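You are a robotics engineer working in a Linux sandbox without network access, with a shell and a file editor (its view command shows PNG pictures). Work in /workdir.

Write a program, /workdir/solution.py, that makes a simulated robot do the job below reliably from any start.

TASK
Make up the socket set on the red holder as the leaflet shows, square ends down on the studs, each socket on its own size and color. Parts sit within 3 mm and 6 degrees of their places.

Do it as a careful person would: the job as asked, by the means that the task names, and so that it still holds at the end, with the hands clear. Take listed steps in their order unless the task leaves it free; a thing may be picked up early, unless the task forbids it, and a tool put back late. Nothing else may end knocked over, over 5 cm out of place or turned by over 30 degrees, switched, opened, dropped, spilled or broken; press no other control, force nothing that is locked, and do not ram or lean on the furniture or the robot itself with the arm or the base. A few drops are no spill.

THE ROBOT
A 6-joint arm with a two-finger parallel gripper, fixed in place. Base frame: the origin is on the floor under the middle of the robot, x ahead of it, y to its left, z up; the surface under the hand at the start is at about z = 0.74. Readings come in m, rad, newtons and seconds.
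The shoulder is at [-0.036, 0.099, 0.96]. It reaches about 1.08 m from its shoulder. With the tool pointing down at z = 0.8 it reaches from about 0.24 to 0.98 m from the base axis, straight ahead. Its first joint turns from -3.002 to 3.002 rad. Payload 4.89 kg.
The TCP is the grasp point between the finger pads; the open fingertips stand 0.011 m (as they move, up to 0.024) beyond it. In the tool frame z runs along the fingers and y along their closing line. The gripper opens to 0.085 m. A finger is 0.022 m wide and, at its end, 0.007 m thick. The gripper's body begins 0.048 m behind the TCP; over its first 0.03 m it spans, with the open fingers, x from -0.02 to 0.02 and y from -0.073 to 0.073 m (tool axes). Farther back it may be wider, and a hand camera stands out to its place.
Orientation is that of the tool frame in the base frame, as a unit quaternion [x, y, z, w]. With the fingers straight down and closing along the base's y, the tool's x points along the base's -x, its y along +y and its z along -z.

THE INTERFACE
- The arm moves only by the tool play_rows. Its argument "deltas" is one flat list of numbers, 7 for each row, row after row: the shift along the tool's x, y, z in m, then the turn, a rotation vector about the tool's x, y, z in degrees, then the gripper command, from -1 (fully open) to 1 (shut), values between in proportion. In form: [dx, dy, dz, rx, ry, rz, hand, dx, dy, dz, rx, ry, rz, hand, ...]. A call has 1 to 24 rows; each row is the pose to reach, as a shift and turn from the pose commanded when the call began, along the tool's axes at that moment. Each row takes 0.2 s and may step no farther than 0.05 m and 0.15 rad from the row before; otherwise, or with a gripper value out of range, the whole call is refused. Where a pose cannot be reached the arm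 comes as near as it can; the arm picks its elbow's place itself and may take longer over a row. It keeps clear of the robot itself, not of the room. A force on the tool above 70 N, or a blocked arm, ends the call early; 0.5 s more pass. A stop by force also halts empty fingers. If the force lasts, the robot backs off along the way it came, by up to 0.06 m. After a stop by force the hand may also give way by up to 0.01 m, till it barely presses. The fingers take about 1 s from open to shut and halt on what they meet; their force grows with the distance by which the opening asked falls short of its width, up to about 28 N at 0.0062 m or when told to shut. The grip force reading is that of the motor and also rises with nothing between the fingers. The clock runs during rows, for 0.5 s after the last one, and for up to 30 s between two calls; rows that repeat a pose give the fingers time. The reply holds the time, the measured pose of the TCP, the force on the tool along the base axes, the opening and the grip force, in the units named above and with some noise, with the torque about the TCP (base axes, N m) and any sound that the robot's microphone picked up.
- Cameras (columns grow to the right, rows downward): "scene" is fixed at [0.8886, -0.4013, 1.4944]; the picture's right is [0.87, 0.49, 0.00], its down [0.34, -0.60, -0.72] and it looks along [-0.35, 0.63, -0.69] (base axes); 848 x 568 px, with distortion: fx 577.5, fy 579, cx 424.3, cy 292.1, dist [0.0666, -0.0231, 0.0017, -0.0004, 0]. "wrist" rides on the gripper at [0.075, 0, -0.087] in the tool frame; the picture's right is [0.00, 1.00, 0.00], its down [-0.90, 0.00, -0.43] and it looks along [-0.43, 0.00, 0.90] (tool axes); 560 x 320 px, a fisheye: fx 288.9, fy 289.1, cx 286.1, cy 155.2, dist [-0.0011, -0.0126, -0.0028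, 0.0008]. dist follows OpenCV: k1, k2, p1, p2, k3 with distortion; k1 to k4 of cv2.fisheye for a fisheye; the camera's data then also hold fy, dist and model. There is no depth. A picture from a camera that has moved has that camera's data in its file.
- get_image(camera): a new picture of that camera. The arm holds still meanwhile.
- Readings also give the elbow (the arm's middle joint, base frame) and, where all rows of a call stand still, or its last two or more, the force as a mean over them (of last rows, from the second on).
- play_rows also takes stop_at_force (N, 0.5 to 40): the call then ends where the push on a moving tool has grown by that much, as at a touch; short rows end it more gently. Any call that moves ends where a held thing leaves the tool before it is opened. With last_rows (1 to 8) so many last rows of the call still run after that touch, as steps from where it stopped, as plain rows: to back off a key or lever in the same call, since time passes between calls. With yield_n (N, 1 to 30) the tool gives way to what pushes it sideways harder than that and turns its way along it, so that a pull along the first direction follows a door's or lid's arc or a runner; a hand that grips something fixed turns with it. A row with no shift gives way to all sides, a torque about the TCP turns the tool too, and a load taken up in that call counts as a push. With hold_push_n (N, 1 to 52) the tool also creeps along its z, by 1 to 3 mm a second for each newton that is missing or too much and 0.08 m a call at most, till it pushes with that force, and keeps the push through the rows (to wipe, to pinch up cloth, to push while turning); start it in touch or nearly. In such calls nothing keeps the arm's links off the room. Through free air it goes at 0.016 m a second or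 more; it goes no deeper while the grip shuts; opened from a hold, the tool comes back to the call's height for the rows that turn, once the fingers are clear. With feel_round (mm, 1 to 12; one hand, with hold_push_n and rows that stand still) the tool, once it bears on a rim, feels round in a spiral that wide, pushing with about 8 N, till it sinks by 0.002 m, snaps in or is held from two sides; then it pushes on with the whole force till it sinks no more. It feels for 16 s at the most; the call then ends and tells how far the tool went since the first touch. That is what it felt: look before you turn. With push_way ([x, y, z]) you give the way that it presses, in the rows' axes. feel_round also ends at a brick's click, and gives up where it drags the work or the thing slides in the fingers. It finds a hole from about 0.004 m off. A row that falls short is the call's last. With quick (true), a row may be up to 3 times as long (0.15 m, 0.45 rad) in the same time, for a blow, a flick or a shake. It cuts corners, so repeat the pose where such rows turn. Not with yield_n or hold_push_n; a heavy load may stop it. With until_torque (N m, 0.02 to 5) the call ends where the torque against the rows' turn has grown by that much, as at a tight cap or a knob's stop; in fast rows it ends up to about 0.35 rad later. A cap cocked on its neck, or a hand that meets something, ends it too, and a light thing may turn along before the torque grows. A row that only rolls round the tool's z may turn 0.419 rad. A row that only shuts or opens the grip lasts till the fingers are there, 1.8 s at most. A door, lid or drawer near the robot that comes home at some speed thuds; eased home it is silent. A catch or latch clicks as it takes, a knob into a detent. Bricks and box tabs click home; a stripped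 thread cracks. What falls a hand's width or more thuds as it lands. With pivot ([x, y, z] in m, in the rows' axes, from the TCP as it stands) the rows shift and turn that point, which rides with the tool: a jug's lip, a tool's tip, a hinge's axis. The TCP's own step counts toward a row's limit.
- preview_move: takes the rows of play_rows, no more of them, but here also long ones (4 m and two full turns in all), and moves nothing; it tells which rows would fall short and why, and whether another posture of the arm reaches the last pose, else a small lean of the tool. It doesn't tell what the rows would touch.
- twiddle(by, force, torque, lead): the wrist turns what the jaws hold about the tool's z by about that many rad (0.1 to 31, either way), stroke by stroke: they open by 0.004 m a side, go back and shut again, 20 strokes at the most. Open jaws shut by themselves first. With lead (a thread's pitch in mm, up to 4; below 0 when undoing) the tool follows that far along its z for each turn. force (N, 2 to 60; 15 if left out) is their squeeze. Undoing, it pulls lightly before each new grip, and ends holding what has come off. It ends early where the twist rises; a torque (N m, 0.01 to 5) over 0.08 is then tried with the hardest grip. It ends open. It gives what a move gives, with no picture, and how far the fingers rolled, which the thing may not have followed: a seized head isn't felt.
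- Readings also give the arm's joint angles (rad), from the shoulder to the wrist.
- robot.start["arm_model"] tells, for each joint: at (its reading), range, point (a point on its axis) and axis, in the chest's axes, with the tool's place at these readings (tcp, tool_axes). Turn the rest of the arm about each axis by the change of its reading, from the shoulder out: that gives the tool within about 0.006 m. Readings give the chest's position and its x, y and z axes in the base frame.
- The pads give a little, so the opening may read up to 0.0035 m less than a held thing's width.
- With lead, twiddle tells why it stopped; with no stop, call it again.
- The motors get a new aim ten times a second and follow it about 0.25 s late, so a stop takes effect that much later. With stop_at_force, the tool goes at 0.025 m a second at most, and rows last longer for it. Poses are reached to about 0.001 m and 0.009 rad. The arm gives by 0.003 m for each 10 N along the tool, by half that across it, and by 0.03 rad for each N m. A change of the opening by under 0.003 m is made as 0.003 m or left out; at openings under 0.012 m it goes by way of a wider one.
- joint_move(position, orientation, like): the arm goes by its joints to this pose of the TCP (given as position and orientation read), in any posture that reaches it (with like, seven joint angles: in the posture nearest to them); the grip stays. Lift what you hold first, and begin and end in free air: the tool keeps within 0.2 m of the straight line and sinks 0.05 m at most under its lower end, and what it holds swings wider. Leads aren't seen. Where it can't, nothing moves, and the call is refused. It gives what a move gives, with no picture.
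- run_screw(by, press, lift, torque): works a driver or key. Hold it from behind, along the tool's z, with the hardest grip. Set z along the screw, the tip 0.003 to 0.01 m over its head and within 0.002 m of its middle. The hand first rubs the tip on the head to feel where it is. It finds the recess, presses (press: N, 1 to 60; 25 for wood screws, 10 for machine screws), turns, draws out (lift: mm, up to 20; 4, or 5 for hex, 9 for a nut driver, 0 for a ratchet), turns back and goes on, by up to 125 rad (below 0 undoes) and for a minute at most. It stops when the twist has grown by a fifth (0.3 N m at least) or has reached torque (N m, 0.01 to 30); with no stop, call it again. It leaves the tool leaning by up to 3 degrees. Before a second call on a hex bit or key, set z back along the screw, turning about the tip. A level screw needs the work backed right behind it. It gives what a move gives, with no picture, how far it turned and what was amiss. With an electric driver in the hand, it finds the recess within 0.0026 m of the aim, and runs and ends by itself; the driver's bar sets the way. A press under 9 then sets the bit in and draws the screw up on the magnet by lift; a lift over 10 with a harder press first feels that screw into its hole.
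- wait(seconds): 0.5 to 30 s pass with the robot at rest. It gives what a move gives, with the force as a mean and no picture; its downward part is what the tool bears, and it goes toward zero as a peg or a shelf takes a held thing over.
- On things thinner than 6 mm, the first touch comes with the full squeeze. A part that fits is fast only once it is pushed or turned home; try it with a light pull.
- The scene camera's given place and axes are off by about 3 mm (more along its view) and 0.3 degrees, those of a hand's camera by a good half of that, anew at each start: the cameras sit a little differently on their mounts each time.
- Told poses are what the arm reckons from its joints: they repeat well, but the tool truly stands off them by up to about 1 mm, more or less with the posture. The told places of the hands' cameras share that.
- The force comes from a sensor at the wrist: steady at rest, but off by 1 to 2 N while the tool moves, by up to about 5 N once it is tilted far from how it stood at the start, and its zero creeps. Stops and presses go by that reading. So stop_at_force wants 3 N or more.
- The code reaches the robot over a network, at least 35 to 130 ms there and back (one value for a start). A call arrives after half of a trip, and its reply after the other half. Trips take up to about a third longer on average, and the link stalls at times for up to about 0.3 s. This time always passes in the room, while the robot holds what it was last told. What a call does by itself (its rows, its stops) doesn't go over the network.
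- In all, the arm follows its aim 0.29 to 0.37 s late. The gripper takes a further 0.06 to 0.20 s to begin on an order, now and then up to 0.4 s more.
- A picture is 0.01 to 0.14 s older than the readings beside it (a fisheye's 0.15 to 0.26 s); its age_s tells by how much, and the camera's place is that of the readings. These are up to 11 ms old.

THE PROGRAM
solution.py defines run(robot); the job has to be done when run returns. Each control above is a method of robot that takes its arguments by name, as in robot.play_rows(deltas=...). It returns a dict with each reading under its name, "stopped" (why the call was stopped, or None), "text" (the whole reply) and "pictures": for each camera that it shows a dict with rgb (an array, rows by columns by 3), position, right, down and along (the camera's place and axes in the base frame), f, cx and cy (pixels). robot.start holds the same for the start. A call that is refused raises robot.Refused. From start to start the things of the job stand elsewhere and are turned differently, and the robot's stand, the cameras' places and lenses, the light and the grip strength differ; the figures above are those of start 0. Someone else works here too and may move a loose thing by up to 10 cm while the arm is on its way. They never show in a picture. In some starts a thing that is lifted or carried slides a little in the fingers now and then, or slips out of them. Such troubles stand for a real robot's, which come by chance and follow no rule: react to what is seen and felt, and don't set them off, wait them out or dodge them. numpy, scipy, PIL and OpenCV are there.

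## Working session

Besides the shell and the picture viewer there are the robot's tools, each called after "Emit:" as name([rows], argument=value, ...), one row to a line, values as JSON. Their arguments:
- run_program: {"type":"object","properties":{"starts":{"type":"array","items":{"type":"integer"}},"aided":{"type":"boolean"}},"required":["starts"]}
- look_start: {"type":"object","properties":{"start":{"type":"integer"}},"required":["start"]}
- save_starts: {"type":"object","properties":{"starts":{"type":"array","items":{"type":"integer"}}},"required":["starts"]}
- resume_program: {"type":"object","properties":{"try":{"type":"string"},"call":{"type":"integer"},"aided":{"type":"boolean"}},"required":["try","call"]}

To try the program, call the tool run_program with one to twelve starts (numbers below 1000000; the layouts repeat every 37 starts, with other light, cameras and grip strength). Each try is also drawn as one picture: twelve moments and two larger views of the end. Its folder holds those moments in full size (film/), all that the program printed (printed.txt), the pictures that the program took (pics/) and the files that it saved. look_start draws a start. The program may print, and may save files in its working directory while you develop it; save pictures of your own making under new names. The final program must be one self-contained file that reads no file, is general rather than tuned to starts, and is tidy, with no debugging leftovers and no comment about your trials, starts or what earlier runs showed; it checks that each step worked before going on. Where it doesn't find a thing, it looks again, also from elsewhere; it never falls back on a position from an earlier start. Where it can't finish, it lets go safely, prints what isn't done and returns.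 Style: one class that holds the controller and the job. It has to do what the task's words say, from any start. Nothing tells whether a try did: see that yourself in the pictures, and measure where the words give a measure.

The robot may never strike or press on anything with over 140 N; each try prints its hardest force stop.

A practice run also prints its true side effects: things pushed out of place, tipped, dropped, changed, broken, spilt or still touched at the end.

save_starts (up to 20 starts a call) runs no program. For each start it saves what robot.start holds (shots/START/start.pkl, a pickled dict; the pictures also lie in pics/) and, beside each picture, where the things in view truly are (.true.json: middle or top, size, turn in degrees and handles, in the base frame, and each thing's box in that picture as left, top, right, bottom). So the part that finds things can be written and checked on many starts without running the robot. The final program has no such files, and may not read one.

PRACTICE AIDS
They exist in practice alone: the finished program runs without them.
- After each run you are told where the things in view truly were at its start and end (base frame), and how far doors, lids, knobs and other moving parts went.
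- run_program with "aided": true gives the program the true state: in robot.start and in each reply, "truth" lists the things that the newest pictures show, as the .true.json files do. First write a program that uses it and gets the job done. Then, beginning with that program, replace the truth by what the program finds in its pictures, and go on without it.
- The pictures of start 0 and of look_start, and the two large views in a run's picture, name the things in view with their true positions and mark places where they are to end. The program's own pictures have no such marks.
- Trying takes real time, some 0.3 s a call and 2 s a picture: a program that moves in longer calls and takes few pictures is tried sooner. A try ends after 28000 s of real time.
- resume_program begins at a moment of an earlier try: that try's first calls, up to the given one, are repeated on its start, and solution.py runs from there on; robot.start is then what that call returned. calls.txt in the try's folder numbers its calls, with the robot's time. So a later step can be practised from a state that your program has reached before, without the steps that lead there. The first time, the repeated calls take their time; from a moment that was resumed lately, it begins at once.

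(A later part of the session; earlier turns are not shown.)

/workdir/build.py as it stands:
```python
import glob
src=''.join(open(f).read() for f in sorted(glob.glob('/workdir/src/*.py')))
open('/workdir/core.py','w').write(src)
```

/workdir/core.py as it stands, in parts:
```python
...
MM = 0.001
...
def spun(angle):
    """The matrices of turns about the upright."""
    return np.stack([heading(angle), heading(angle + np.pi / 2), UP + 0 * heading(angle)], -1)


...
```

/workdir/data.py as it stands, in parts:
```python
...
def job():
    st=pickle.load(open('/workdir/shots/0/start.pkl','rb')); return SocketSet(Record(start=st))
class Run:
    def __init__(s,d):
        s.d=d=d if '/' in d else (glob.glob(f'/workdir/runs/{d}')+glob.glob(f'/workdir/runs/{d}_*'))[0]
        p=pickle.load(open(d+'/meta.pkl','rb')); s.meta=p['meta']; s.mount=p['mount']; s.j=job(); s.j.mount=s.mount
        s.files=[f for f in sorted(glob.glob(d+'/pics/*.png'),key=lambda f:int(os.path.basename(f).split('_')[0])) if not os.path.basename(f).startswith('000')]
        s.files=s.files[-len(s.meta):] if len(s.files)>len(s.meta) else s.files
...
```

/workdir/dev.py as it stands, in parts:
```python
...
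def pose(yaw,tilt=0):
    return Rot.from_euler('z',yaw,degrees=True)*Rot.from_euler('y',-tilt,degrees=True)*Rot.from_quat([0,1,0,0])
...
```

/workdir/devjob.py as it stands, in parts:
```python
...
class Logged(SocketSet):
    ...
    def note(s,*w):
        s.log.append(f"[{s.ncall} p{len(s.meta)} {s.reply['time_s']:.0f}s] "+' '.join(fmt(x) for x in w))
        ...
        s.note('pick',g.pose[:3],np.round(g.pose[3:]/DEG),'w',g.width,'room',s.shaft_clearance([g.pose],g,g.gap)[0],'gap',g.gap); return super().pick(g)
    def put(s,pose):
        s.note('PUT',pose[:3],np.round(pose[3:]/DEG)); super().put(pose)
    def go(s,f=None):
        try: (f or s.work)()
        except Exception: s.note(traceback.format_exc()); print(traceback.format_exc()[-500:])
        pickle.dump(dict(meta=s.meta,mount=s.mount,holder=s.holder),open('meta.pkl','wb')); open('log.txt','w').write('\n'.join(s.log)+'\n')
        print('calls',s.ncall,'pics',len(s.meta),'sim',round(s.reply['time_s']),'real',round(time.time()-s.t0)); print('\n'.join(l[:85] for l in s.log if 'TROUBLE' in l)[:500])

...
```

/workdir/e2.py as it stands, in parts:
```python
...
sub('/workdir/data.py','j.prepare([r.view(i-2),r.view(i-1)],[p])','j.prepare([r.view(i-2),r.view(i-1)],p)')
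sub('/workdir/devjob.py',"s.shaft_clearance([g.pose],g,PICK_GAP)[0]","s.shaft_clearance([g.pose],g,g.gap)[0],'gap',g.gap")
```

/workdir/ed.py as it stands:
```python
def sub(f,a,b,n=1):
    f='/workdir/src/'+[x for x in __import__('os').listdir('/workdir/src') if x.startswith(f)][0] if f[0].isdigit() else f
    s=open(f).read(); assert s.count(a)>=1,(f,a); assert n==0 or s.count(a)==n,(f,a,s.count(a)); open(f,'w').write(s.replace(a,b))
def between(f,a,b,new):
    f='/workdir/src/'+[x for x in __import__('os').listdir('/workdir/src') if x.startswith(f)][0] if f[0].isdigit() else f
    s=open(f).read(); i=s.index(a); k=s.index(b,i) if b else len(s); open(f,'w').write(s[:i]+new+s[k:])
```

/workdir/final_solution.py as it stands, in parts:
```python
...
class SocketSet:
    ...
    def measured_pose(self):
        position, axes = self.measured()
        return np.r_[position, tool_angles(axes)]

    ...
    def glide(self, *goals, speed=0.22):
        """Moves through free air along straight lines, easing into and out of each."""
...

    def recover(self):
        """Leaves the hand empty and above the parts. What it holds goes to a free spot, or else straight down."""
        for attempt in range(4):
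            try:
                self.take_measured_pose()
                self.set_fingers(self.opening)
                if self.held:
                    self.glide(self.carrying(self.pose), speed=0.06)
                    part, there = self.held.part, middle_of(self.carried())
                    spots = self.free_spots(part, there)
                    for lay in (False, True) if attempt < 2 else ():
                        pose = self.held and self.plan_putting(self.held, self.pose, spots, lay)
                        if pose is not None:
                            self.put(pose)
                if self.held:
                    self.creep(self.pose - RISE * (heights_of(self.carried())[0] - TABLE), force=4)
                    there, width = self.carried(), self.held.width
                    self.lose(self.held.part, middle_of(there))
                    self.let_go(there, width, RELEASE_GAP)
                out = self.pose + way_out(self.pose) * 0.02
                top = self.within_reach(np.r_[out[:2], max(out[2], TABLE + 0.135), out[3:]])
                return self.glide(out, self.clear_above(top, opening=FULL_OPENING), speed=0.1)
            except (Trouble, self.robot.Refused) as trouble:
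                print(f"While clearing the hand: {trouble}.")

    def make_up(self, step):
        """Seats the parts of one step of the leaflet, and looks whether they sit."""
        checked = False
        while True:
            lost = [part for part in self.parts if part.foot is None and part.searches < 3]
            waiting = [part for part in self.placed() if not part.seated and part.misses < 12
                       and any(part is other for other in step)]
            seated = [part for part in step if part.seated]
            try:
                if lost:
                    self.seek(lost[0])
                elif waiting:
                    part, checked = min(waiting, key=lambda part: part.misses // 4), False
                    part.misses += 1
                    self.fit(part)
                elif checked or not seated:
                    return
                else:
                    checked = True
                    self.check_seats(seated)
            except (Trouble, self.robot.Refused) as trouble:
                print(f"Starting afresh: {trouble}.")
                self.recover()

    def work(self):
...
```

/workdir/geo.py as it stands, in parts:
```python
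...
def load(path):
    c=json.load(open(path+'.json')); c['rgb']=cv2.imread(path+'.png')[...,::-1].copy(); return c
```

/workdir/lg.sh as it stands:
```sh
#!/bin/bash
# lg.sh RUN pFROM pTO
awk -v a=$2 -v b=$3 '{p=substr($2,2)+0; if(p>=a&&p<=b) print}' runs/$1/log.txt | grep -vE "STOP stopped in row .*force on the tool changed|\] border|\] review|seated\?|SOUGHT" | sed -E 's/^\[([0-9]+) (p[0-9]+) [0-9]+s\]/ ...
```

```bash
cd /workdir && cp final_solution.py fallback1.py && cat > /tmp/e.py <<'EOF'
from ed import *
sub('/workdir/devjob.py','''    def put(s,pose):
        s.note('PUT\'''','''    def glide(s,*goals,speed=0.22):
        p0=s.pose.copy()
        try: super().glide(*goals,speed=speed)
        except Trouble as t:
            if 'slipped' not in str(t): s.note('GLIDE',p0,list(goals),'at',s.measured_pose(),np.array(s.reply['joint angles']),s.reply['text'][:300])
            raise
    def put(s,pose):
        s.note('PUT\'''')
sub('80','''    def recover(self):
        """Leaves the hand empty and above the parts.''','''    def recover(self, height=0.135):
        """Leaves the hand empty and above the parts.''')
sub('80','TABLE + 0.135','TABLE + height')
sub('80','''        self.recover()
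        missing''','''        self.recover(height=0.24)
        missing''')
EOF
python /tmp/e.py; python build.py; cat > stub.py <<'EOF'
import sys
sys.path.insert(0, '/workdir')
from devjob import *
def run(robot):
    Logged(robot).go()
EOF
cp stub.py solution.py; python -c "
import pickle; s=pickle.load(open('shots/0/start.pkl','rb')); print([k for k in s])"; cat t_log.py
```

```text
['stopped', 'text', 'time_s', 'position', 'orientation', 'contact_force', 'wrist_torque', 'gripper_width', 'grip_force', 'joint angles', 'elbow', 'chest position', 'chest axes', 'pictures', 'arm_model']
"one line per part: what happened"
import sys,re,glob
def summary(f):
    out={}; name=''
    for l in open(f):
        m=re.match(r'\[(\d+) p(\d+) (\d+)s\] (.*)',l)
        if not m: continue
        t=m[4]; w=t.split(); add=None
        if w[0]=='--': name=' '.join(w[1:3]); add=f' |p{m[2]}'
        elif w[0]=='SEEK': name=' '.join(x for x in w[1:3] if x[0]!='[' and x!='None'); add=f' S(p{m[2]})'
        elif w[0]=='checked': add=f' c{float(w[1]):.2f}'
        elif w[0]=='SOUGHT':
            z=re.findall(r'\[([^\]]*)\]',t); tl=re.search(r"'tilt': ([\d.]+)",t)
            add=' ->'+('none' if 'False' in w[1] else f"z{float(z[0].split()[2])*1000-740:.0f},az{float(z[1].split()[2]):.1f}")+(f"[T{tl[1]}]" if tl else '')
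        elif w[0]=='TEST': add=' DROP'
        elif w[0]=='PUT': add=' put'
        elif w[0]=='caught?' and float(w[2])>1: add=' OK'
        elif w[0]=='TROUBLE':
            add=' !'+next((v for k,v in {'slipped':'slip','test drop':'','no room':'noroom','shut to':'shut'+(re.findall(r'to ([\d.]+) mm',t) or [''])[0],'neighbour':'nbr','no longer':'gone','did not go':'noseat','met some':'met'}.items() if k in t),t[8:50])
        if add: out[name]=out.get(name,'')+add
    return out
if __name__=='__main__':
  for f in sorted(sum([glob.glob(f'/workdir/runs/{a}*/log.txt') for a in sys.argv[1:]],[])):
    print(f.split('/')[-2])
    for k,v in summary(f).items():
        v=v.replace(' DROP !slip',' DROP')
        if not re.fullmatch(r'( \|p\d+ put)? \|p\d+ OK',v): print('  ',k+':',v[:330])
```

Emit:
run_program(starts=[0,2,11,12,13,14,15,16], aided=true)

```text
start 0: the program ran to its end; ended at 1079 s after 425 calls; force stops 0; side effects: none; picture: runs/021_start0/film.png
truly, at the start (base frame, m): socket holder middle [0.588, 0.249, 0.759], turned -46.0 degrees; red banded socket middle [0.386, 0.398, 0.759], turned 59.0 degrees; red banded deep socket middle [0.787, 0.053, 0.779], turned 122.0 degrees; orange banded socket middle [0.663, -0.124, 0.759], turned -12.0 degrees; orange banded deep socket middle [0.762, 0.002, 0.779], turned 21.0 degrees; yellow banded socket middle [0.4, 0.493, 0.759], turned 73.0 degrees; yellow banded deep socket middle [0.442, 0.091, 0.779], turned -120.0 degrees; green banded socket middle [0.358, 0.534, 0.759], turned 96.0 degrees; green banded deep socket middle [0.46, 0.544, 0.779], turned 130.0 degrees; blue banded socket middle [0.817, 0.092, 0.759], turned 146.0 degrees; blue banded deep socket middle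 [0.255, 0.292, 0.779], turned 102.0 degrees; purple banded socket middle [0.902, 0.159, 0.759], turned 135.0 degrees; purple banded deep socket middle [0.353, 0.355, 0.779], turned -51.0 degrees; white banded socket middle [0.887, 0.024, 0.759], turned -68.0 degrees; white banded deep socket middle [0.605, 0.43, 0.779], turned 139.0 degrees; square drive adapter middle [0.525, 0.504, 0.759], turned 154.0 degrees
truly, at the end (base frame, m): socket holder middle [0.588, 0.249, 0.759], turned -46.0 degrees; red banded socket middle [0.476, 0.352, 0.771], turned -43.0 degrees; red banded deep socket middle [0.528, 0.402, 0.791], turned 137.0 degrees; orange banded socket middle [0.503, 0.325, 0.771], turned -43.0 degrees; orange banded deep socket middle [0.554, 0.375, 0.791], turned 47.0 degrees; yellow banded socket middle [0.53, 0.297, 0.771], turned 137.0 degrees; yellow banded deep socket middle [0.581, 0.347, 0.791], turned -43.0 degrees; green banded socket middle [0.559, 0.267, 0.771], turned 137.0 degrees; green banded deep socket middle [0.61, 0.318, 0.791], turned 137.0 degrees; blue banded socket middle [0.589, 0.237, 0.771], turned 137.0 degrees; blue banded deep socket middle [0.64, 0.287, 0.791], turned 46.0 degrees; purple banded socket middle [0.621, 0.204, 0.771], turned 137.0 degrees; purple banded deep socket middle [0.673, 0.254, 0.791], turned -43.0 degrees; white banded socket middle [0.656, 0.168, 0.771], turned -43.0 degrees; white banded deep socket middle [0.708, 0.218, 0.791], turned -133.0 degrees; square drive adapter middle [0.693, 0.13, 0.771], turned 137.0 degrees
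The socket set is made up.
calls 425 pics 75 sim 1079 real 1001

start 2: the program ran to its end; ended at 1054 s after 415 calls; force stops 0; side effects: none; picture: runs/021_start2/film.png
truly, at the start (base frame, m): socket holder middle [0.654, 0.244, 0.759], turned -45.0 degrees; red banded socket middle [0.526, 0.518, 0.759], turned -147.0 degrees; red banded deep socket middle [0.708, -0.118, 0.779], turned 89.0 degrees; orange banded socket middle [0.675, 0.023, 0.759], turned -164.0 degrees; orange banded deep socket middle [0.752, -0.007, 0.779], turned -21.0 degrees; yellow banded socket middle [0.44, 0.358, 0.759], turned 36.0 degrees; yellow banded deep socket middle [0.896, 0.177, 0.779], turned 172.0 degrees; green banded socket middle [0.306, 0.484, 0.759], turned -53.0 degrees; green banded deep socket middle [0.359, 0.246, 0.779], turned 165.0 degrees; blue banded socket middle [0.846, -0.057, 0.759], turned 114.0 degrees; blue banded deep socket middle [0.31, 0.301, 0.779], turned -89.0 degrees; purple banded socket middle [0.967, 0.075, 0.759], turned -155.0 degrees; purple banded deep socket middle [0.467, 0.493, 0.779], turned 99.0 degrees; white banded socket middle [0.804, 0.05, 0.759], turned 125.0 degrees; white banded deep socket middle [0.425, 0.263, 0.779], turned -31.0 degrees; square drive adapter middle [0.413, 0.422, 0.759], turned 127.0 degrees
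truly, at the end (base frame, m): socket holder middle [0.654, 0.244, 0.759], turned -45.0 degrees; red banded socket middle [0.541, 0.346, 0.771], turned -132.0 degrees; red banded deep socket middle [0.592, 0.397, 0.791], turned 138.0 degrees; orange banded socket middle [0.568, 0.319, 0.771], turned 138.0 degrees; orange banded deep socket middle [0.619, 0.37, 0.791], turned -42.0 degrees; yellow banded socket middle [0.595, 0.291, 0.771], turned 48.0 degrees; yellow banded deep socket middle [0.646, 0.342, 0.791], turned 138.0 degrees; green banded socket middle [0.624, 0.262, 0.771], turned -133.0 degrees; green banded deep socket middle [0.675, 0.313, 0.791], turned -132.0 degrees; blue banded socket middle [0.655, 0.232, 0.771], turned 138.0 degrees; blue banded deep socket middle [0.706, 0.283, 0.791], turned -42.0 degrees; purple banded socket middle [0.688, 0.199, 0.771], turned -133.0 degrees; purple banded deep socket middle [0.739, 0.25, 0.791], turned 48.0 degrees; white banded socket middle [0.723, 0.164, 0.771], turned 48.0 degrees; white banded deep socket middle [0.774, 0.214, 0.791], turned 48.0 degrees; square drive adapter middle [0.76, 0.126, 0.771], turned 138.0 degrees
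The socket set is made up.
calls 415 pics 75 sim 1053 real 986

start 11: the program ran to its end; ended at 1137 s after 454 calls; force stops 0; side effects: none; picture: runs/021_start11/film.png
truly, at the start (base frame, m): socket holder middle [0.687, 0.338, 0.759], turned -45.0 degrees; red banded socket middle [0.438, 0.653, 0.759], turned 23.0 degrees; red banded deep socket middle [0.741, 0.073, 0.779], turned 128.0 degrees; orange banded socket middle [0.802, 0.084, 0.759], turned 168.0 degrees; orange banded deep socket middle [0.771, -0.001, 0.779], turned -116.0 degrees; yellow banded socket middle [0.259, 0.458, 0.759], turned 154.0 degrees; yellow banded deep socket middle [0.553, 0.169, 0.779], turned 30.0 degrees; green banded socket middle [0.409, 0.508, 0.759], turned -127.0 degrees; green banded deep socket middle [0.422, 0.448, 0.779], turned -147.0 degrees; blue banded socket middle [0.774, 0.457, 0.759], turned -67.0 degrees; blue banded deep socket middle [0.58, 0.573, 0.779], turned 21.0 degrees; purple banded socket middle [0.96, 0.009, 0.759], turned 156.0 degrees; purple banded deep socket middle [0.473, 0.606, 0.779], turned -77.0 degrees; white banded socket middle [0.946, 0.145, 0.759], turned 65.0 degrees; white banded deep socket middle [0.324, 0.505, 0.779], turned -67.0 degrees; square drive adapter middle [0.4, 0.696, 0.759], turned -75.0 degrees
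truly, at the end (base frame, m): socket holder middle [0.687, 0.338, 0.759], turned -45.0 degrees; red banded socket middle [0.573, 0.439, 0.771], turned 48.0 degrees; red banded deep socket middle [0.624, 0.49, 0.791], turned 138.0 degrees; orange banded socket middle [0.6, 0.413, 0.771], turned -132.0 degrees; orange banded deep socket middle [0.651, 0.464, 0.791], turned -135.0 degrees; yellow banded socket middle [0.628, 0.385, 0.771], turned 138.0 degrees; yellow banded deep socket middle [0.679, 0.436, 0.791], turned -42.0 degrees; green banded socket middle [0.657, 0.356, 0.771], turned -132.0 degrees; green banded deep socket middle [0.708, 0.407, 0.791], turned 138.0 degrees; blue banded socket middle [0.688, 0.326, 0.771], turned -42.0 degrees; blue banded deep socket middle [0.738, 0.377, 0.791], turned -42.0 degrees; purple banded socket middle [0.721, 0.293, 0.771], turned 138.0 degrees; purple banded deep socket middle [0.771, 0.344, 0.791], turned -132.0 degrees; white banded socket middle [0.756, 0.258, 0.771], turned 48.0 degrees; white banded deep socket middle [0.807, 0.309, 0.791], turned -132.0 degrees; square drive adapter middle [0.793, 0.221, 0.771], turned -132.0 degrees
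The socket set is made up.
calls 454 pics 85 sim 1137 real 1051
[200 p41 526s] TROUBLE the fingers shut to 0.0 mm on the purple short socket
[206 p43 535s] TROUBLE the purple short socket is no longer where it was

start 12: the program ran to its end; ended at 1821 s after 704 calls; force stops 0; side effects: so adapter on the floor; picture: runs/021_start12/film.png
truly, at the start (base frame, m): socket holder middle [0.714, 0.419, 0.759], turned -42.0 degrees; red banded socket middle [0.471, 0.343, 0.759], turned -112.0 degrees; red banded deep socket middle [0.479, 0.422, 0.779], turned -72.0 degrees; orange banded socket middle [0.819, 0.062, 0.759], turned 164.0 degrees; orange banded deep socket middle [0.728, 0.203, 0.779], turned -116.0 degrees; yellow banded socket middle [0.476, 0.533, 0.759], turned -61.0 degrees; yellow banded deep socket middle [0.885, 0.075, 0.779], turned 158.0 degrees; green banded socket middle [0.458, 0.776, 0.759], turned 165.0 degrees; green banded deep socket middle [0.397, 0.521, 0.779], turned -49.0 degrees; blue banded socket middle [0.861, 0.224, 0.759], turned -52.0 degrees; blue banded deep socket middle [0.563, 0.704, 0.779], turned 1.0 degrees; purple banded socket middle [0.908, 0.166, 0.759], turned 82.0 degrees; purple banded deep socket middle [0.339, 0.729, 0.779], turned 75.0 degrees; white banded socket middle [0.955, 0.121, 0.759], turned -149.0 degrees; white banded deep socket middle [0.647, 0.734, 0.779], turned 83.0 degrees; square drive adapter middle [0.348, 0.471, 0.759], turned 143.0 degrees
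truly, at the end (base frame, m): socket holder middle [0.714, 0.419, 0.759], turned -42.0 degrees; red banded socket middle [0.596, 0.515, 0.771], turned -129.0 degrees; red banded deep socket middle [0.644, 0.568, 0.791], turned -40.0 degrees; orange banded socket middle [0.624, 0.489, 0.771], turned 141.0 degrees; orange banded deep socket middle [0.672, 0.543, 0.791], turned -40.0 degrees; yellow banded socket middle [0.653, 0.463, 0.771], turned -39.0 degrees; yellow banded deep socket middle [0.701, 0.517, 0.791], turned 141.0 degrees; green banded socket middle [0.684, 0.436, 0.771], turned -129.0 degrees; green banded deep socket middle [0.732, 0.489, 0.791], turned -130.0 degrees; blue banded socket middle [0.716, 0.407, 0.771], turned 50.0 degrees; blue banded deep socket middle [0.764, 0.46, 0.791], turned -40.0 degrees; purple banded socket middle [0.75, 0.376, 0.771], turned 51.0 degrees; purple banded deep socket middle [0.798, 0.429, 0.791], turned 51.0 degrees; white banded socket middle [0.787, 0.342, 0.771], turned -129.0 degrees; white banded deep socket middle [0.835, 0.396, 0.791], turned 140.0 degrees; short extension middle [0.874, 0.361, 0.79], turned 50.0 degrees
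Not done: adapter.
calls 704 pics 207 sim 1821 real 1491
[274 p50 728s] TROUBLE the yellow short socket slipped out of the fingers
[383 p70 1001s] TROUBLE the adapter slipped out of the fingers

start 13: the program ran to its end; ended at 1088 s after 434 calls; force stops 0; side effects: none; picture: runs/021_start13/film.png
truly, at the start (base frame, m): socket holder middle [0.663, 0.272, 0.759], turned -44.0 degrees; red banded socket middle [0.458, 0.415, 0.759], turned 66.0 degrees; red banded deep socket middle [0.822, 0.056, 0.779], turned 109.0 degrees; orange banded socket middle [0.864, -0.1, 0.759], turned 176.0 degrees; orange banded deep socket middle [0.756, -0.085, 0.779], turned 103.0 degrees; yellow banded socket middle [0.442, 0.281, 0.759], turned -76.0 degrees; yellow banded deep socket middle [0.708, -0.039, 0.779], turned 52.0 degrees; green banded socket middle [0.376, 0.298, 0.759], turned -132.0 degrees; green banded deep socket middle [0.569, 0.498, 0.779], turned -98.0 degrees; blue banded socket middle [0.902, 0.064, 0.759], turned 92.0 degrees; blue banded deep socket middle [0.563, 0.613, 0.779], turned 15.0 degrees; purple banded socket middle [1.071, 0.141, 0.759], turned 19.0 degrees; purple banded deep socket middle [0.466, 0.581, 0.779], turned 65.0 degrees; white banded socket middle [0.959, 0.117, 0.759], turned -173.0 degrees; white banded deep socket middle [0.407, 0.448, 0.779], turned 0.0 degrees; square drive adapter middle [0.407, 0.563, 0.759], turned -22.0 degrees
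truly, at the end (base frame, m): socket holder middle [0.663, 0.272, 0.759], turned -44.0 degrees; red banded socket middle [0.548, 0.372, 0.771], turned 49.0 degrees; red banded deep socket middle [0.598, 0.424, 0.791], turned 139.0 degrees; orange banded socket middle [0.575, 0.346, 0.771], turned 139.0 degrees; orange banded deep socket middle [0.625, 0.397, 0.791], turned 139.0 degrees; yellow banded socket middle [0.603, 0.318, 0.771], turned -41.0 degrees; yellow banded deep socket middle [0.653, 0.37, 0.791], turned 49.0 degrees; green banded socket middle [0.633, 0.29, 0.771], turned 136.0 degrees; green banded deep socket middle [0.683, 0.341, 0.791], turned -131.0 degrees; blue banded socket middle [0.664, 0.26, 0.771], turned 139.0 degrees; blue banded deep socket middle [0.714, 0.311, 0.791], turned 49.0 degrees; purple banded socket middle [0.697, 0.227, 0.771], turned 49.0 degrees; purple banded deep socket middle [0.747, 0.279, 0.791], turned 49.0 degrees; white banded socket middle [0.733, 0.193, 0.771], turned 138.0 degrees; white banded deep socket middle [0.783, 0.244, 0.791], turned -42.0 degrees; square drive adapter middle [0.771, 0.156, 0.771], turned -41.0 degrees
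The socket set is made up.
calls 434 pics 77 sim 1088 real 949

start 14: the program ran to its end; ended at 1058 s after 418 calls; force stops 0; side effects: none; picture: runs/021_start14/film.png
truly, at the start (base frame, m): socket holder middle [0.565, 0.346, 0.759], turned -47.0 degrees; red banded socket middle [0.287, 0.514, 0.759], turned -103.0 degrees; red banded deep socket middle [0.598, -0.001, 0.779], turned 42.0 degrees; orange banded socket middle [0.684, -0.103, 0.759], turned 16.0 degrees; orange banded deep socket middle [0.957, 0.083, 0.779], turned -64.0 degrees; yellow banded socket middle [0.635, 0.651, 0.759], turned -130.0 degrees; yellow banded deep socket middle [0.655, -0.018, 0.779], turned -160.0 degrees; green banded socket middle [0.374, 0.525, 0.759], turned 40.0 degrees; green banded deep socket middle [0.547, 0.698, 0.779], turned 25.0 degrees; blue banded socket middle [0.797, 0.161, 0.759], turned 11.0 degrees; blue banded deep socket middle [0.313, 0.323, 0.779], turned -150.0 degrees; purple banded socket middle [0.612, 0.097, 0.759], turned -132.0 degrees; purple banded deep socket middle [0.185, 0.504, 0.779], turned 27.0 degrees; white banded socket middle [0.795, -0.038, 0.759], turned -179.0 degrees; white banded deep socket middle [0.271, 0.434, 0.779], turned -47.0 degrees; square drive adapter middle [0.43, 0.702, 0.759], turned -153.0 degrees
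truly, at the end (base frame, m): socket holder middle [0.565, 0.346, 0.759], turned -47.0 degrees; red banded socket middle [0.456, 0.452, 0.771], turned -135.0 degrees; red banded deep socket middle [0.509, 0.501, 0.791], turned 45.0 degrees; orange banded socket middle [0.482, 0.424, 0.771], turned 45.0 degrees; orange banded deep socket middle [0.535, 0.473, 0.791], turned 45.0 degrees; yellow banded socket middle [0.508, 0.396, 0.771], turned -135.0 degrees; yellow banded deep socket middle [0.561, 0.444, 0.791], turned -135.0 degrees; green banded socket middle [0.536, 0.365, 0.771], turned 45.0 degrees; green banded deep socket middle [0.589, 0.414, 0.791], turned -45.0 degrees; blue banded socket middle [0.565, 0.333, 0.771], turned 45.0 degrees; blue banded deep socket middle [0.618, 0.382, 0.791], turned -135.0 degrees; purple banded socket middle [0.596, 0.299, 0.771], turned -135.0 degrees; purple banded deep socket middle [0.649, 0.348, 0.791], turned -45.0 degrees; white banded socket middle [0.63, 0.263, 0.771], turned 135.0 degrees; white banded deep socket middle [0.683, 0.311, 0.791], turned -45.0 degrees; square drive adapter middle [0.666, 0.224, 0.771], turned 135.0 degrees
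The socket set is made up.
calls 418 pics 75 sim 1058 real 1000

start 15: the program ran to its end; ended at 1065 s after 430 calls; force stops 0; side effects: none; picture: runs/021_start15/film.png
truly, at the start (base frame, m): socket holder middle [0.694, 0.41, 0.759], turned -50.0 degrees; red banded socket middle [0.394, 0.422, 0.759], turned -178.0 degrees; red banded deep socket middle [0.857, 0.065, 0.779], turned 62.0 degrees; orange banded socket middle [0.724, 0.128, 0.759], turned 22.0 degrees; orange banded deep socket middle [0.653, 0.145, 0.779], turned 85.0 degrees; yellow banded socket middle [0.475, 0.321, 0.759], turned -150.0 degrees; yellow banded deep socket middle [1.006, 0.214, 0.779], turned -9.0 degrees; green banded socket middle [0.475, 0.655, 0.759], turned -155.0 degrees; green banded deep socket middle [0.434, 0.46, 0.779], turned -83.0 degrees; blue banded socket middle [0.828, 0.132, 0.759], turned -172.0 degrees; blue banded deep socket middle [0.35, 0.587, 0.779], turned -118.0 degrees; purple banded socket middle [1.085, 0.227, 0.759], turned -170.0 degrees; purple banded deep socket middle [0.643, 0.696, 0.779], turned 18.0 degrees; white banded socket middle [0.821, 0.507, 0.759], turned -66.0 degrees; white banded deep socket middle [0.42, 0.572, 0.779], turned -118.0 degrees; square drive adapter middle [0.45, 0.521, 0.759], turned -19.0 degrees
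truly, at the end (base frame, m): socket holder middle [0.694, 0.41, 0.759], turned -50.0 degrees; red banded socket middle [0.59, 0.521, 0.771], turned 133.0 degrees; red banded deep socket middle [0.645, 0.568, 0.791], turned 133.0 degrees; orange banded socket middle [0.615, 0.493, 0.771], turned 43.0 degrees; orange banded deep socket middle [0.67, 0.539, 0.791], turned 132.0 degrees; yellow banded socket middle [0.64, 0.463, 0.771], turned 133.0 degrees; yellow banded deep socket middle [0.695, 0.509, 0.791], turned 133.0 degrees; green banded socket middle [0.666, 0.431, 0.771], turned 133.0 degrees; green banded deep socket middle [0.721, 0.478, 0.791], turned -137.0 degrees; blue banded socket middle [0.694, 0.398, 0.771], turned 133.0 degrees; blue banded deep socket middle [0.749, 0.445, 0.791], turned -137.0 degrees; purple banded socket middle [0.724, 0.363, 0.771], turned -137.0 degrees; purple banded deep socket middle [0.779, 0.409, 0.791], turned 43.0 degrees; white banded socket middle [0.756, 0.325, 0.771], turned -47.0 degrees; white banded deep socket middle [0.811, 0.371, 0.791], turned -48.0 degrees; square drive adapter middle [0.79, 0.285, 0.771], turned -47.0 degrees
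The socket set is made up.
calls 430 pics 85 sim 1065 real 958
[36 p14 127s] TROUBLE the red deep socket slipped out of the fingers

start 16: the program ran to its end; ended at 1045 s after 405 calls; force stops 0; side effects: none; picture: runs/021_start16/film.png
truly, at the start (base frame, m): socket holder middle [0.621, 0.259, 0.759], turned -50.0 degrees; red banded socket middle [0.462, 0.56, 0.759], turned 21.0 degrees; red banded deep socket middle [0.899, -0.027, 0.779], turned 95.0 degrees; orange banded socket middle [0.825, -0.066, 0.759], turned 4.0 degrees; orange banded deep socket middle [0.866, -0.106, 0.779], turned -98.0 degrees; yellow banded socket middle [0.35, 0.351, 0.759], turned -90.0 degrees; yellow banded deep socket middle [0.769, -0.004, 0.779], turned 163.0 degrees; green banded socket middle [0.42, 0.597, 0.759], turned 34.0 degrees; green banded deep socket middle [0.525, 0.67, 0.779], turned 173.0 degrees; blue banded socket middle [0.804, 0.288, 0.759], turned -135.0 degrees; blue banded deep socket middle [0.22, 0.416, 0.779], turned 47.0 degrees; purple banded socket middle [0.833, 0.113, 0.759], turned 136.0 degrees; purple banded deep socket middle [0.399, 0.462, 0.779], turned 56.0 degrees; white banded socket middle [0.722, -0.06, 0.759], turned 105.0 degrees; white banded deep socket middle [0.267, 0.573, 0.779], turned 57.0 degrees; square drive adapter middle [0.355, 0.229, 0.759], turned -119.0 degrees
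truly, at the end (base frame, m): socket holder middle [0.621, 0.259, 0.759], turned -50.0 degrees; red banded socket middle [0.518, 0.37, 0.771], turned 43.0 degrees; red banded deep socket middle [0.573, 0.417, 0.791], turned 133.0 degrees; orange banded socket middle [0.542, 0.341, 0.771], turned 132.0 degrees; orange banded deep socket middle [0.597, 0.388, 0.791], turned -138.0 degrees; yellow banded socket middle [0.567, 0.311, 0.771], turned -137.0 degrees; yellow banded deep socket middle [0.623, 0.357, 0.791], turned -138.0 degrees; green banded socket middle [0.594, 0.28, 0.771], turned 43.0 degrees; green banded deep socket middle [0.649, 0.326, 0.791], turned -138.0 degrees; blue banded socket middle [0.621, 0.247, 0.771], turned -137.0 degrees; blue banded deep socket middle [0.677, 0.293, 0.791], turned 43.0 degrees; purple banded socket middle [0.651, 0.211, 0.771], turned 42.0 degrees; purple banded deep socket middle [0.706, 0.257, 0.791], turned 133.0 degrees; white banded socket middle [0.683, 0.173, 0.771], turned 133.0 degrees; white banded deep socket middle [0.738, 0.219, 0.791], turned 43.0 degrees; square drive adapter middle [0.716, 0.132, 0.771], turned -47.0 degrees
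The socket set is made up.
calls 405 pics 75 sim 1045 real 937
```

```bash
cd /workdir; python t_log.py 021; ./lg.sh 021_start12 66 76 150; grep -c GLIDE runs/021*/log.txt; cat runs/021_start12/printed.txt | head
```

```text
021_start0
021_start11
   purple short:  |p39 !shut0.0 |p41 !gone S(p43) c0.80 ->z19,az1.0[T0] |p49 OK
021_start12
   yellow short:  |p48 !slip S(p50) c0.80 ->z19,az1.0[T0] |p56 OK
   adapter:  |p68 !slip S(p70) c0.48 ->none[T0] S(p109) c0.55 c0.52 c0.46 ->none[T0] S(p152) c0.47 c0.48 ->none[T0]
021_start13
021_start14
021_start15
   red deep:  |p12 !slip S(p14) c0.84 ->z48,az1.0[T0] |p20 OK
021_start16
021_start2
373 p68 -- adapter
377 p70 inspect 0.7515 [0.156 -0.25 0.]
377 p70 true-mine [1. 0.2 0.1] tilt 0 yaw -37
377 p70 pick [0.347 0.471 0.772] [-230. 0. 0.] w 0.023 room 0.01061 gap 0.005
380 p70 grip adapter 0.0228
383 p70 STOP stopped in row 11: the held thing left the tool; the commanded pose is now the measured one (-0.3 0.9 -0.3)
383 p70 TROUBLE the adapter slipped out of the fingers
385 p70 SEEK adapter [0.583 0.388 0.829]
393 p74 candidate 0.5381 [0.72 0.409 0.801] [0.914 0.405 0.01]
397 p76 checked 0.483 [0.722 0.402 0.799] [0.919 -0.39 -0.055]
397 p76 candidate 0.5232 [0.743 0.375 0.801] [-0.887 -0.461 -0.003]
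397 p76 candidate 0.4715 [0.752 0.381 0.8] [0.764 0.644 -0.032]
397 p76 candidate 0.4575 [0.586 0.435 0.771] [0. 0. 1.]
runs/021_start0/log.txt:0
runs/021_start11/log.txt:0
runs/021_start12/log.txt:0
runs/021_start13/log.txt:0
runs/021_start14/log.txt:0
runs/021_start15/log.txt:0
runs/021_start16/log.txt:0
runs/021_start2/log.txt:0
Not done: adapter.
calls 704 pics 207 sim 1821 real 1491
[274 p50 728s] TROUBLE the yellow short socket slipped out of the fingers
[383 p70 1001s] TROUBLE the adapter slipped out of the fingers
```

View /workdir/runs/021_start12/film.png

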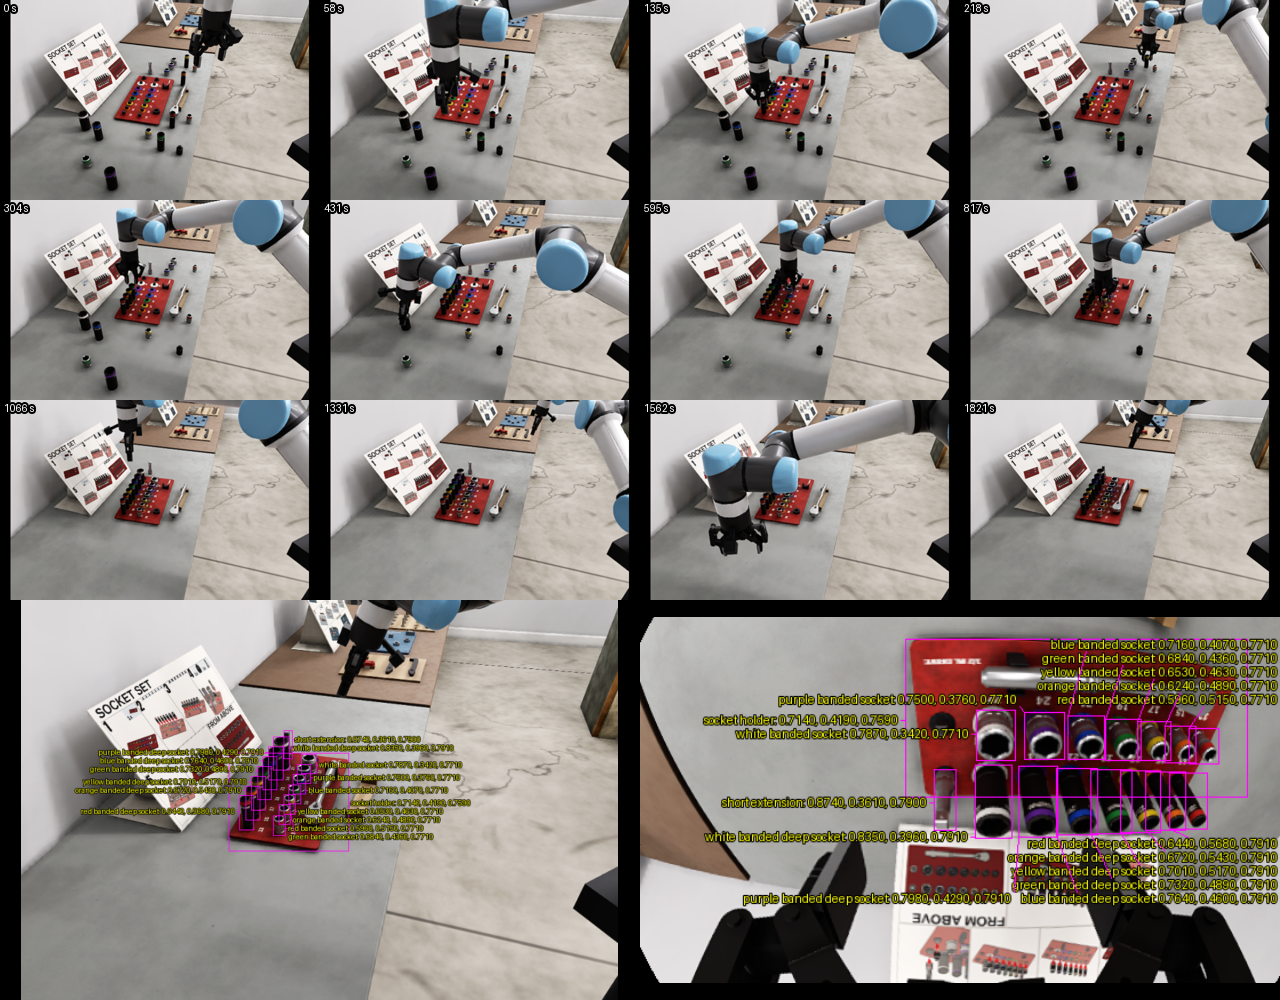

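```bash
cd /workdir && cat > t_drops.py <<'EOF'
"where dropped parts were let go and where they ended"
from data import *
import re,sys
for d in sorted(sum([glob.glob(f'/workdir/runs/{a}*') for a in sys.argv[1:]],[])):
    if not os.path.exists(d+'/log.txt'): continue
    L=open(d+'/log.txt').read().split('\n'); P=pickle.load(open(d+'/meta.pkl','rb')); H=P['holder']; j=job()
    loc=lambda p:(np.array(p)-H[:3])@spun(H[3])/MM
    for i,l in enumerate(L):
        m=re.search(r'TROUBLE the (.*) slipped',l)
        if not m: continue
        p=[q for q in j.parts if q.name==m[1]][0]
        s=next((x for x in L[i:] if 'SEEK '+m[1] in x),None); o=next((x for x in L[i:] if 'SOUGHT' in x),None)
        if not s or not o: continue
        a=loc([float(x) for x in re.findall(r'\[([^\]]*)\]',s)[1].split()]); z=re.findall(r'\[([^\]]*)\]',o)
        if 'SOUGHT False' in o: res='NONE'
        else:
            b=loc([float(x) for x in z[1].split()]); az=float(z[2].split()[2]); res=f"{'up' if az>0.97 else 'LY'} d{(b-a)[:2].round()}"
        print(os.path.basename(d).replace('start',''),p.kind[:5],p.size,'at',a[:2].round(),'h',round(a[2]-p.middle[2]/MM),res)
EOF
python t_drops.py 01[2-9] 02 | tr -s ' ' | sed 's/\.//g' | awk '{printf "%s%s", $0, (NR%2?"   ||   ":"\n")}'
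```

```text
014_0 deep 5 at [-40 -47] h 102 up d[-66 -16]   ||   014_0 short 5 at [321 62] h 46 LY d[-56 45]
014_3 deep 0 at [195 -94] h 56 up d[ 42 -34]   ||   015_3 deep 1 at [-26 40] h 55 up d[ 71 -20]
015_3 exten None at [ 410 -231] h 46 up d[-250 293]   ||   015_4 deep 4 at [-271 -64] h 46 up d[0 1]
016_10 deep 0 at [-152 63] h 56 LY d[130 154]   ||   016_10 deep 1 at [-114 64] h 57 up d[ 75 -32]
016_10 deep 2 at [-74 63] h 57 up d[-1 1]   ||   016_10 deep 4 at [-118 50] h 116 up d[-94 -9]
016_10 deep 5 at [ 14 -62] h 57 LY d[-83 -91]   ||   016_10 deep 6 at [-55 -49] h 116 LY d[-161 -84]
016_10 short 6 at [129 -20] h 54 up d[ 93 -50]   ||   016_10 short 5 at [65 -7] h 85 LY d[144 13]
016_10 short 4 at [ 9 -9] h 71 up d[ 47 -60]   ||   016_10 short 3 at [-107 -46] h 54 up d[-99 -50]
016_10 short 2 at [-75 -9] h 48 LY d[-8 48]   ||   016_10 short 1 at [48 4] h 71 up d[90 7]
016_10 short 0 at [-183 35] h 56 LY d[-23 17]   ||   016_10 adapt None at [ -7 -28] h 71 up d[-99 -11]
016_10 exten None at [158 65] h 47 LY d[-180 -231]   ||   016_10 ratch None at [ -6 -73] h 46 LY d[ -7 -42]
016_7 deep 0 at [-153 63] h 49 LY d[-11 -26]   ||   016_7 deep 1 at [-10 73] h 53 LY d[59 69]
016_7 deep 2 at [189 27] h 49 LY d[72 8]   ||   016_7 deep 4 at [ 7 63] h 117 LY d[27 97]
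016_7 deep 5 at [55 62] h 56 up d[-1 -1]   ||   016_7 deep 6 at [78 52] h 116 up d[-97 -30]
016_7 deep 6 at [51 22] h 105 up d[-23 -1]   ||   016_7 short 6 at [128 -23] h 55 up d[105 -43]
016_7 short 5 at [ 54 -11] h 53 up d[-1 1]   ||   016_7 short 4 at [ 58 -130] h 57 up d[93 -4]
016_7 short 3 at [-103 -47] h 53 up d[-77 -44]   ||   016_7 short 2 at [-77 -9] h 54 LY d[-50 34]
016_7 short 1 at [197 144] h 116 LY d[ 46 -108]   ||   016_7 short 0 at [-154 -7] h 45 LY d[ 2 29]
016_7 adapt None at [-147 -60] h 71 LY d[-158 -58]   ||   016_7 exten None at [180 46] h 55 LY d[-151 -47]
016_7 exten None at [ 83 -20] h 19 LY d[-50 12]   ||   016_7 ratch None at [ -7 -71] h 45 up d[ 5 -49]
016_8 deep 0 at [189 -96] h 56 up d[ 43 -59]   ||   016_8 deep 0 at [ 232 -155] h 47 LY d[ 0 51]
016_8 deep 1 at [129 46] h 50 up d[105 -6]   ||   016_8 deep 2 at [ 94 137] h 52 up d[55 25]
016_8 deep 3 at [-35 63] h 60 up d[-10 -29]   ||   016_8 deep 4 at [-252 2] h 116 LY d[-171 -34]
016_8 deep 5 at [-180 60] h 116 LY d[-17 69]   ||   016_8 deep 6 at [-21 169] h 101 LY d[-177 -28]
016_8 short 6 at [276 -84] h 56 up d[96 -7]   ||   016_8 short 5 at [56 -9] h 54 LY d[ 16 -28]
016_8 short 4 at [262 -0] h 72 LY d[87 63]   ||   016_8 short 3 at [-317 226] h 45 up d[0 0]
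016_8 short 3 at [-266 109] h 71 LY d[-22 190]   ||   016_8 short 2 at [-33 -39] h 72 LY d[ 86 -73]
016_8 short 1 at [-34 -16] h 71 LY d[134 -30]   ||   016_8 short 1 at [260 -33] h 40 LY d[-37 -7]
016_8 short 0 at [-153 -8] h 46 LY d[12 29]   ||   016_8 adapt None at [-166 13] h 71 up d[-17 21]
016_8 exten None at [159 63] h 57 LY d[112 -74]   ||   016_8 ratch None at [ -7 -72] h 46 LY d[ 11 -84]
016_9 deep 0 at [ 196 -138] h 57 up d[ 89 -28]   ||   016_9 deep 1 at [-8 51] h 53 LY d[139 -56]
016_9 deep 2 at [-21 75] h 55 LY d[110 64]   ||   016_9 deep 4 at [ 1 60] h 117 LY d[-100 -7]
016_9 deep 5 at [-129 57] h 116 LY d[-120 -51]   ||   016_9 deep 6 at [-174 68] h 137 LY d[-164 -84]
016_9 short 6 at [106 -7] h 46 LY d[-25 1]   ||   016_9 short 5 at [55 -8] h 85 LY d[-113 23]
016_9 short 4 at [ 9 -8] h 48 LY d[4 1]   ||   016_9 short 3 at [-268 84] h 56 up d[-98 60]
016_9 short 2 at [-137 -89] h 51 up d[-56 -71]   ||   016_9 short 1 at [-20 49] h 115 LY d[82 78]
016_9 short 0 at [-196 13] h 53 LY d[-87 72]   ||   016_9 adapt None at [158 -8] h 85 NONE
016_9 ratch None at [ -4 -78] h 46 up d[ 55 -67]   ||   019_5 adapt None at [-77 -53] h 70 up d[-98 -18]
019_5 adapt None at [133 -15] h 72 LY d[-105 -10]   ||   019_5 exten None at [173 48] h 54 LY d[47 -7]
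019_5 exten None at [202 26] h 53 LY d[ 92 -35]   ||   019_5 exten None at [158 65] h 46 LY d[107 15]
019_5 adapt None at [159 -7] h 46 up d[-1 -1]   ||   019_5 ratch None at [ -7 -79] h 44 LY d[ -1 -54]
019_5 ratch None at [ -7 -75] h 46 LY d[ 1 -38]   ||   021_12 short 2 at [-253 -73] h 46 up d[-1 2]
021_12 adapt None at [ -76 -109] h 70 NONE   ||   021_15 deep 0 at [22 38] h 55 up d[ 91 -13]
```

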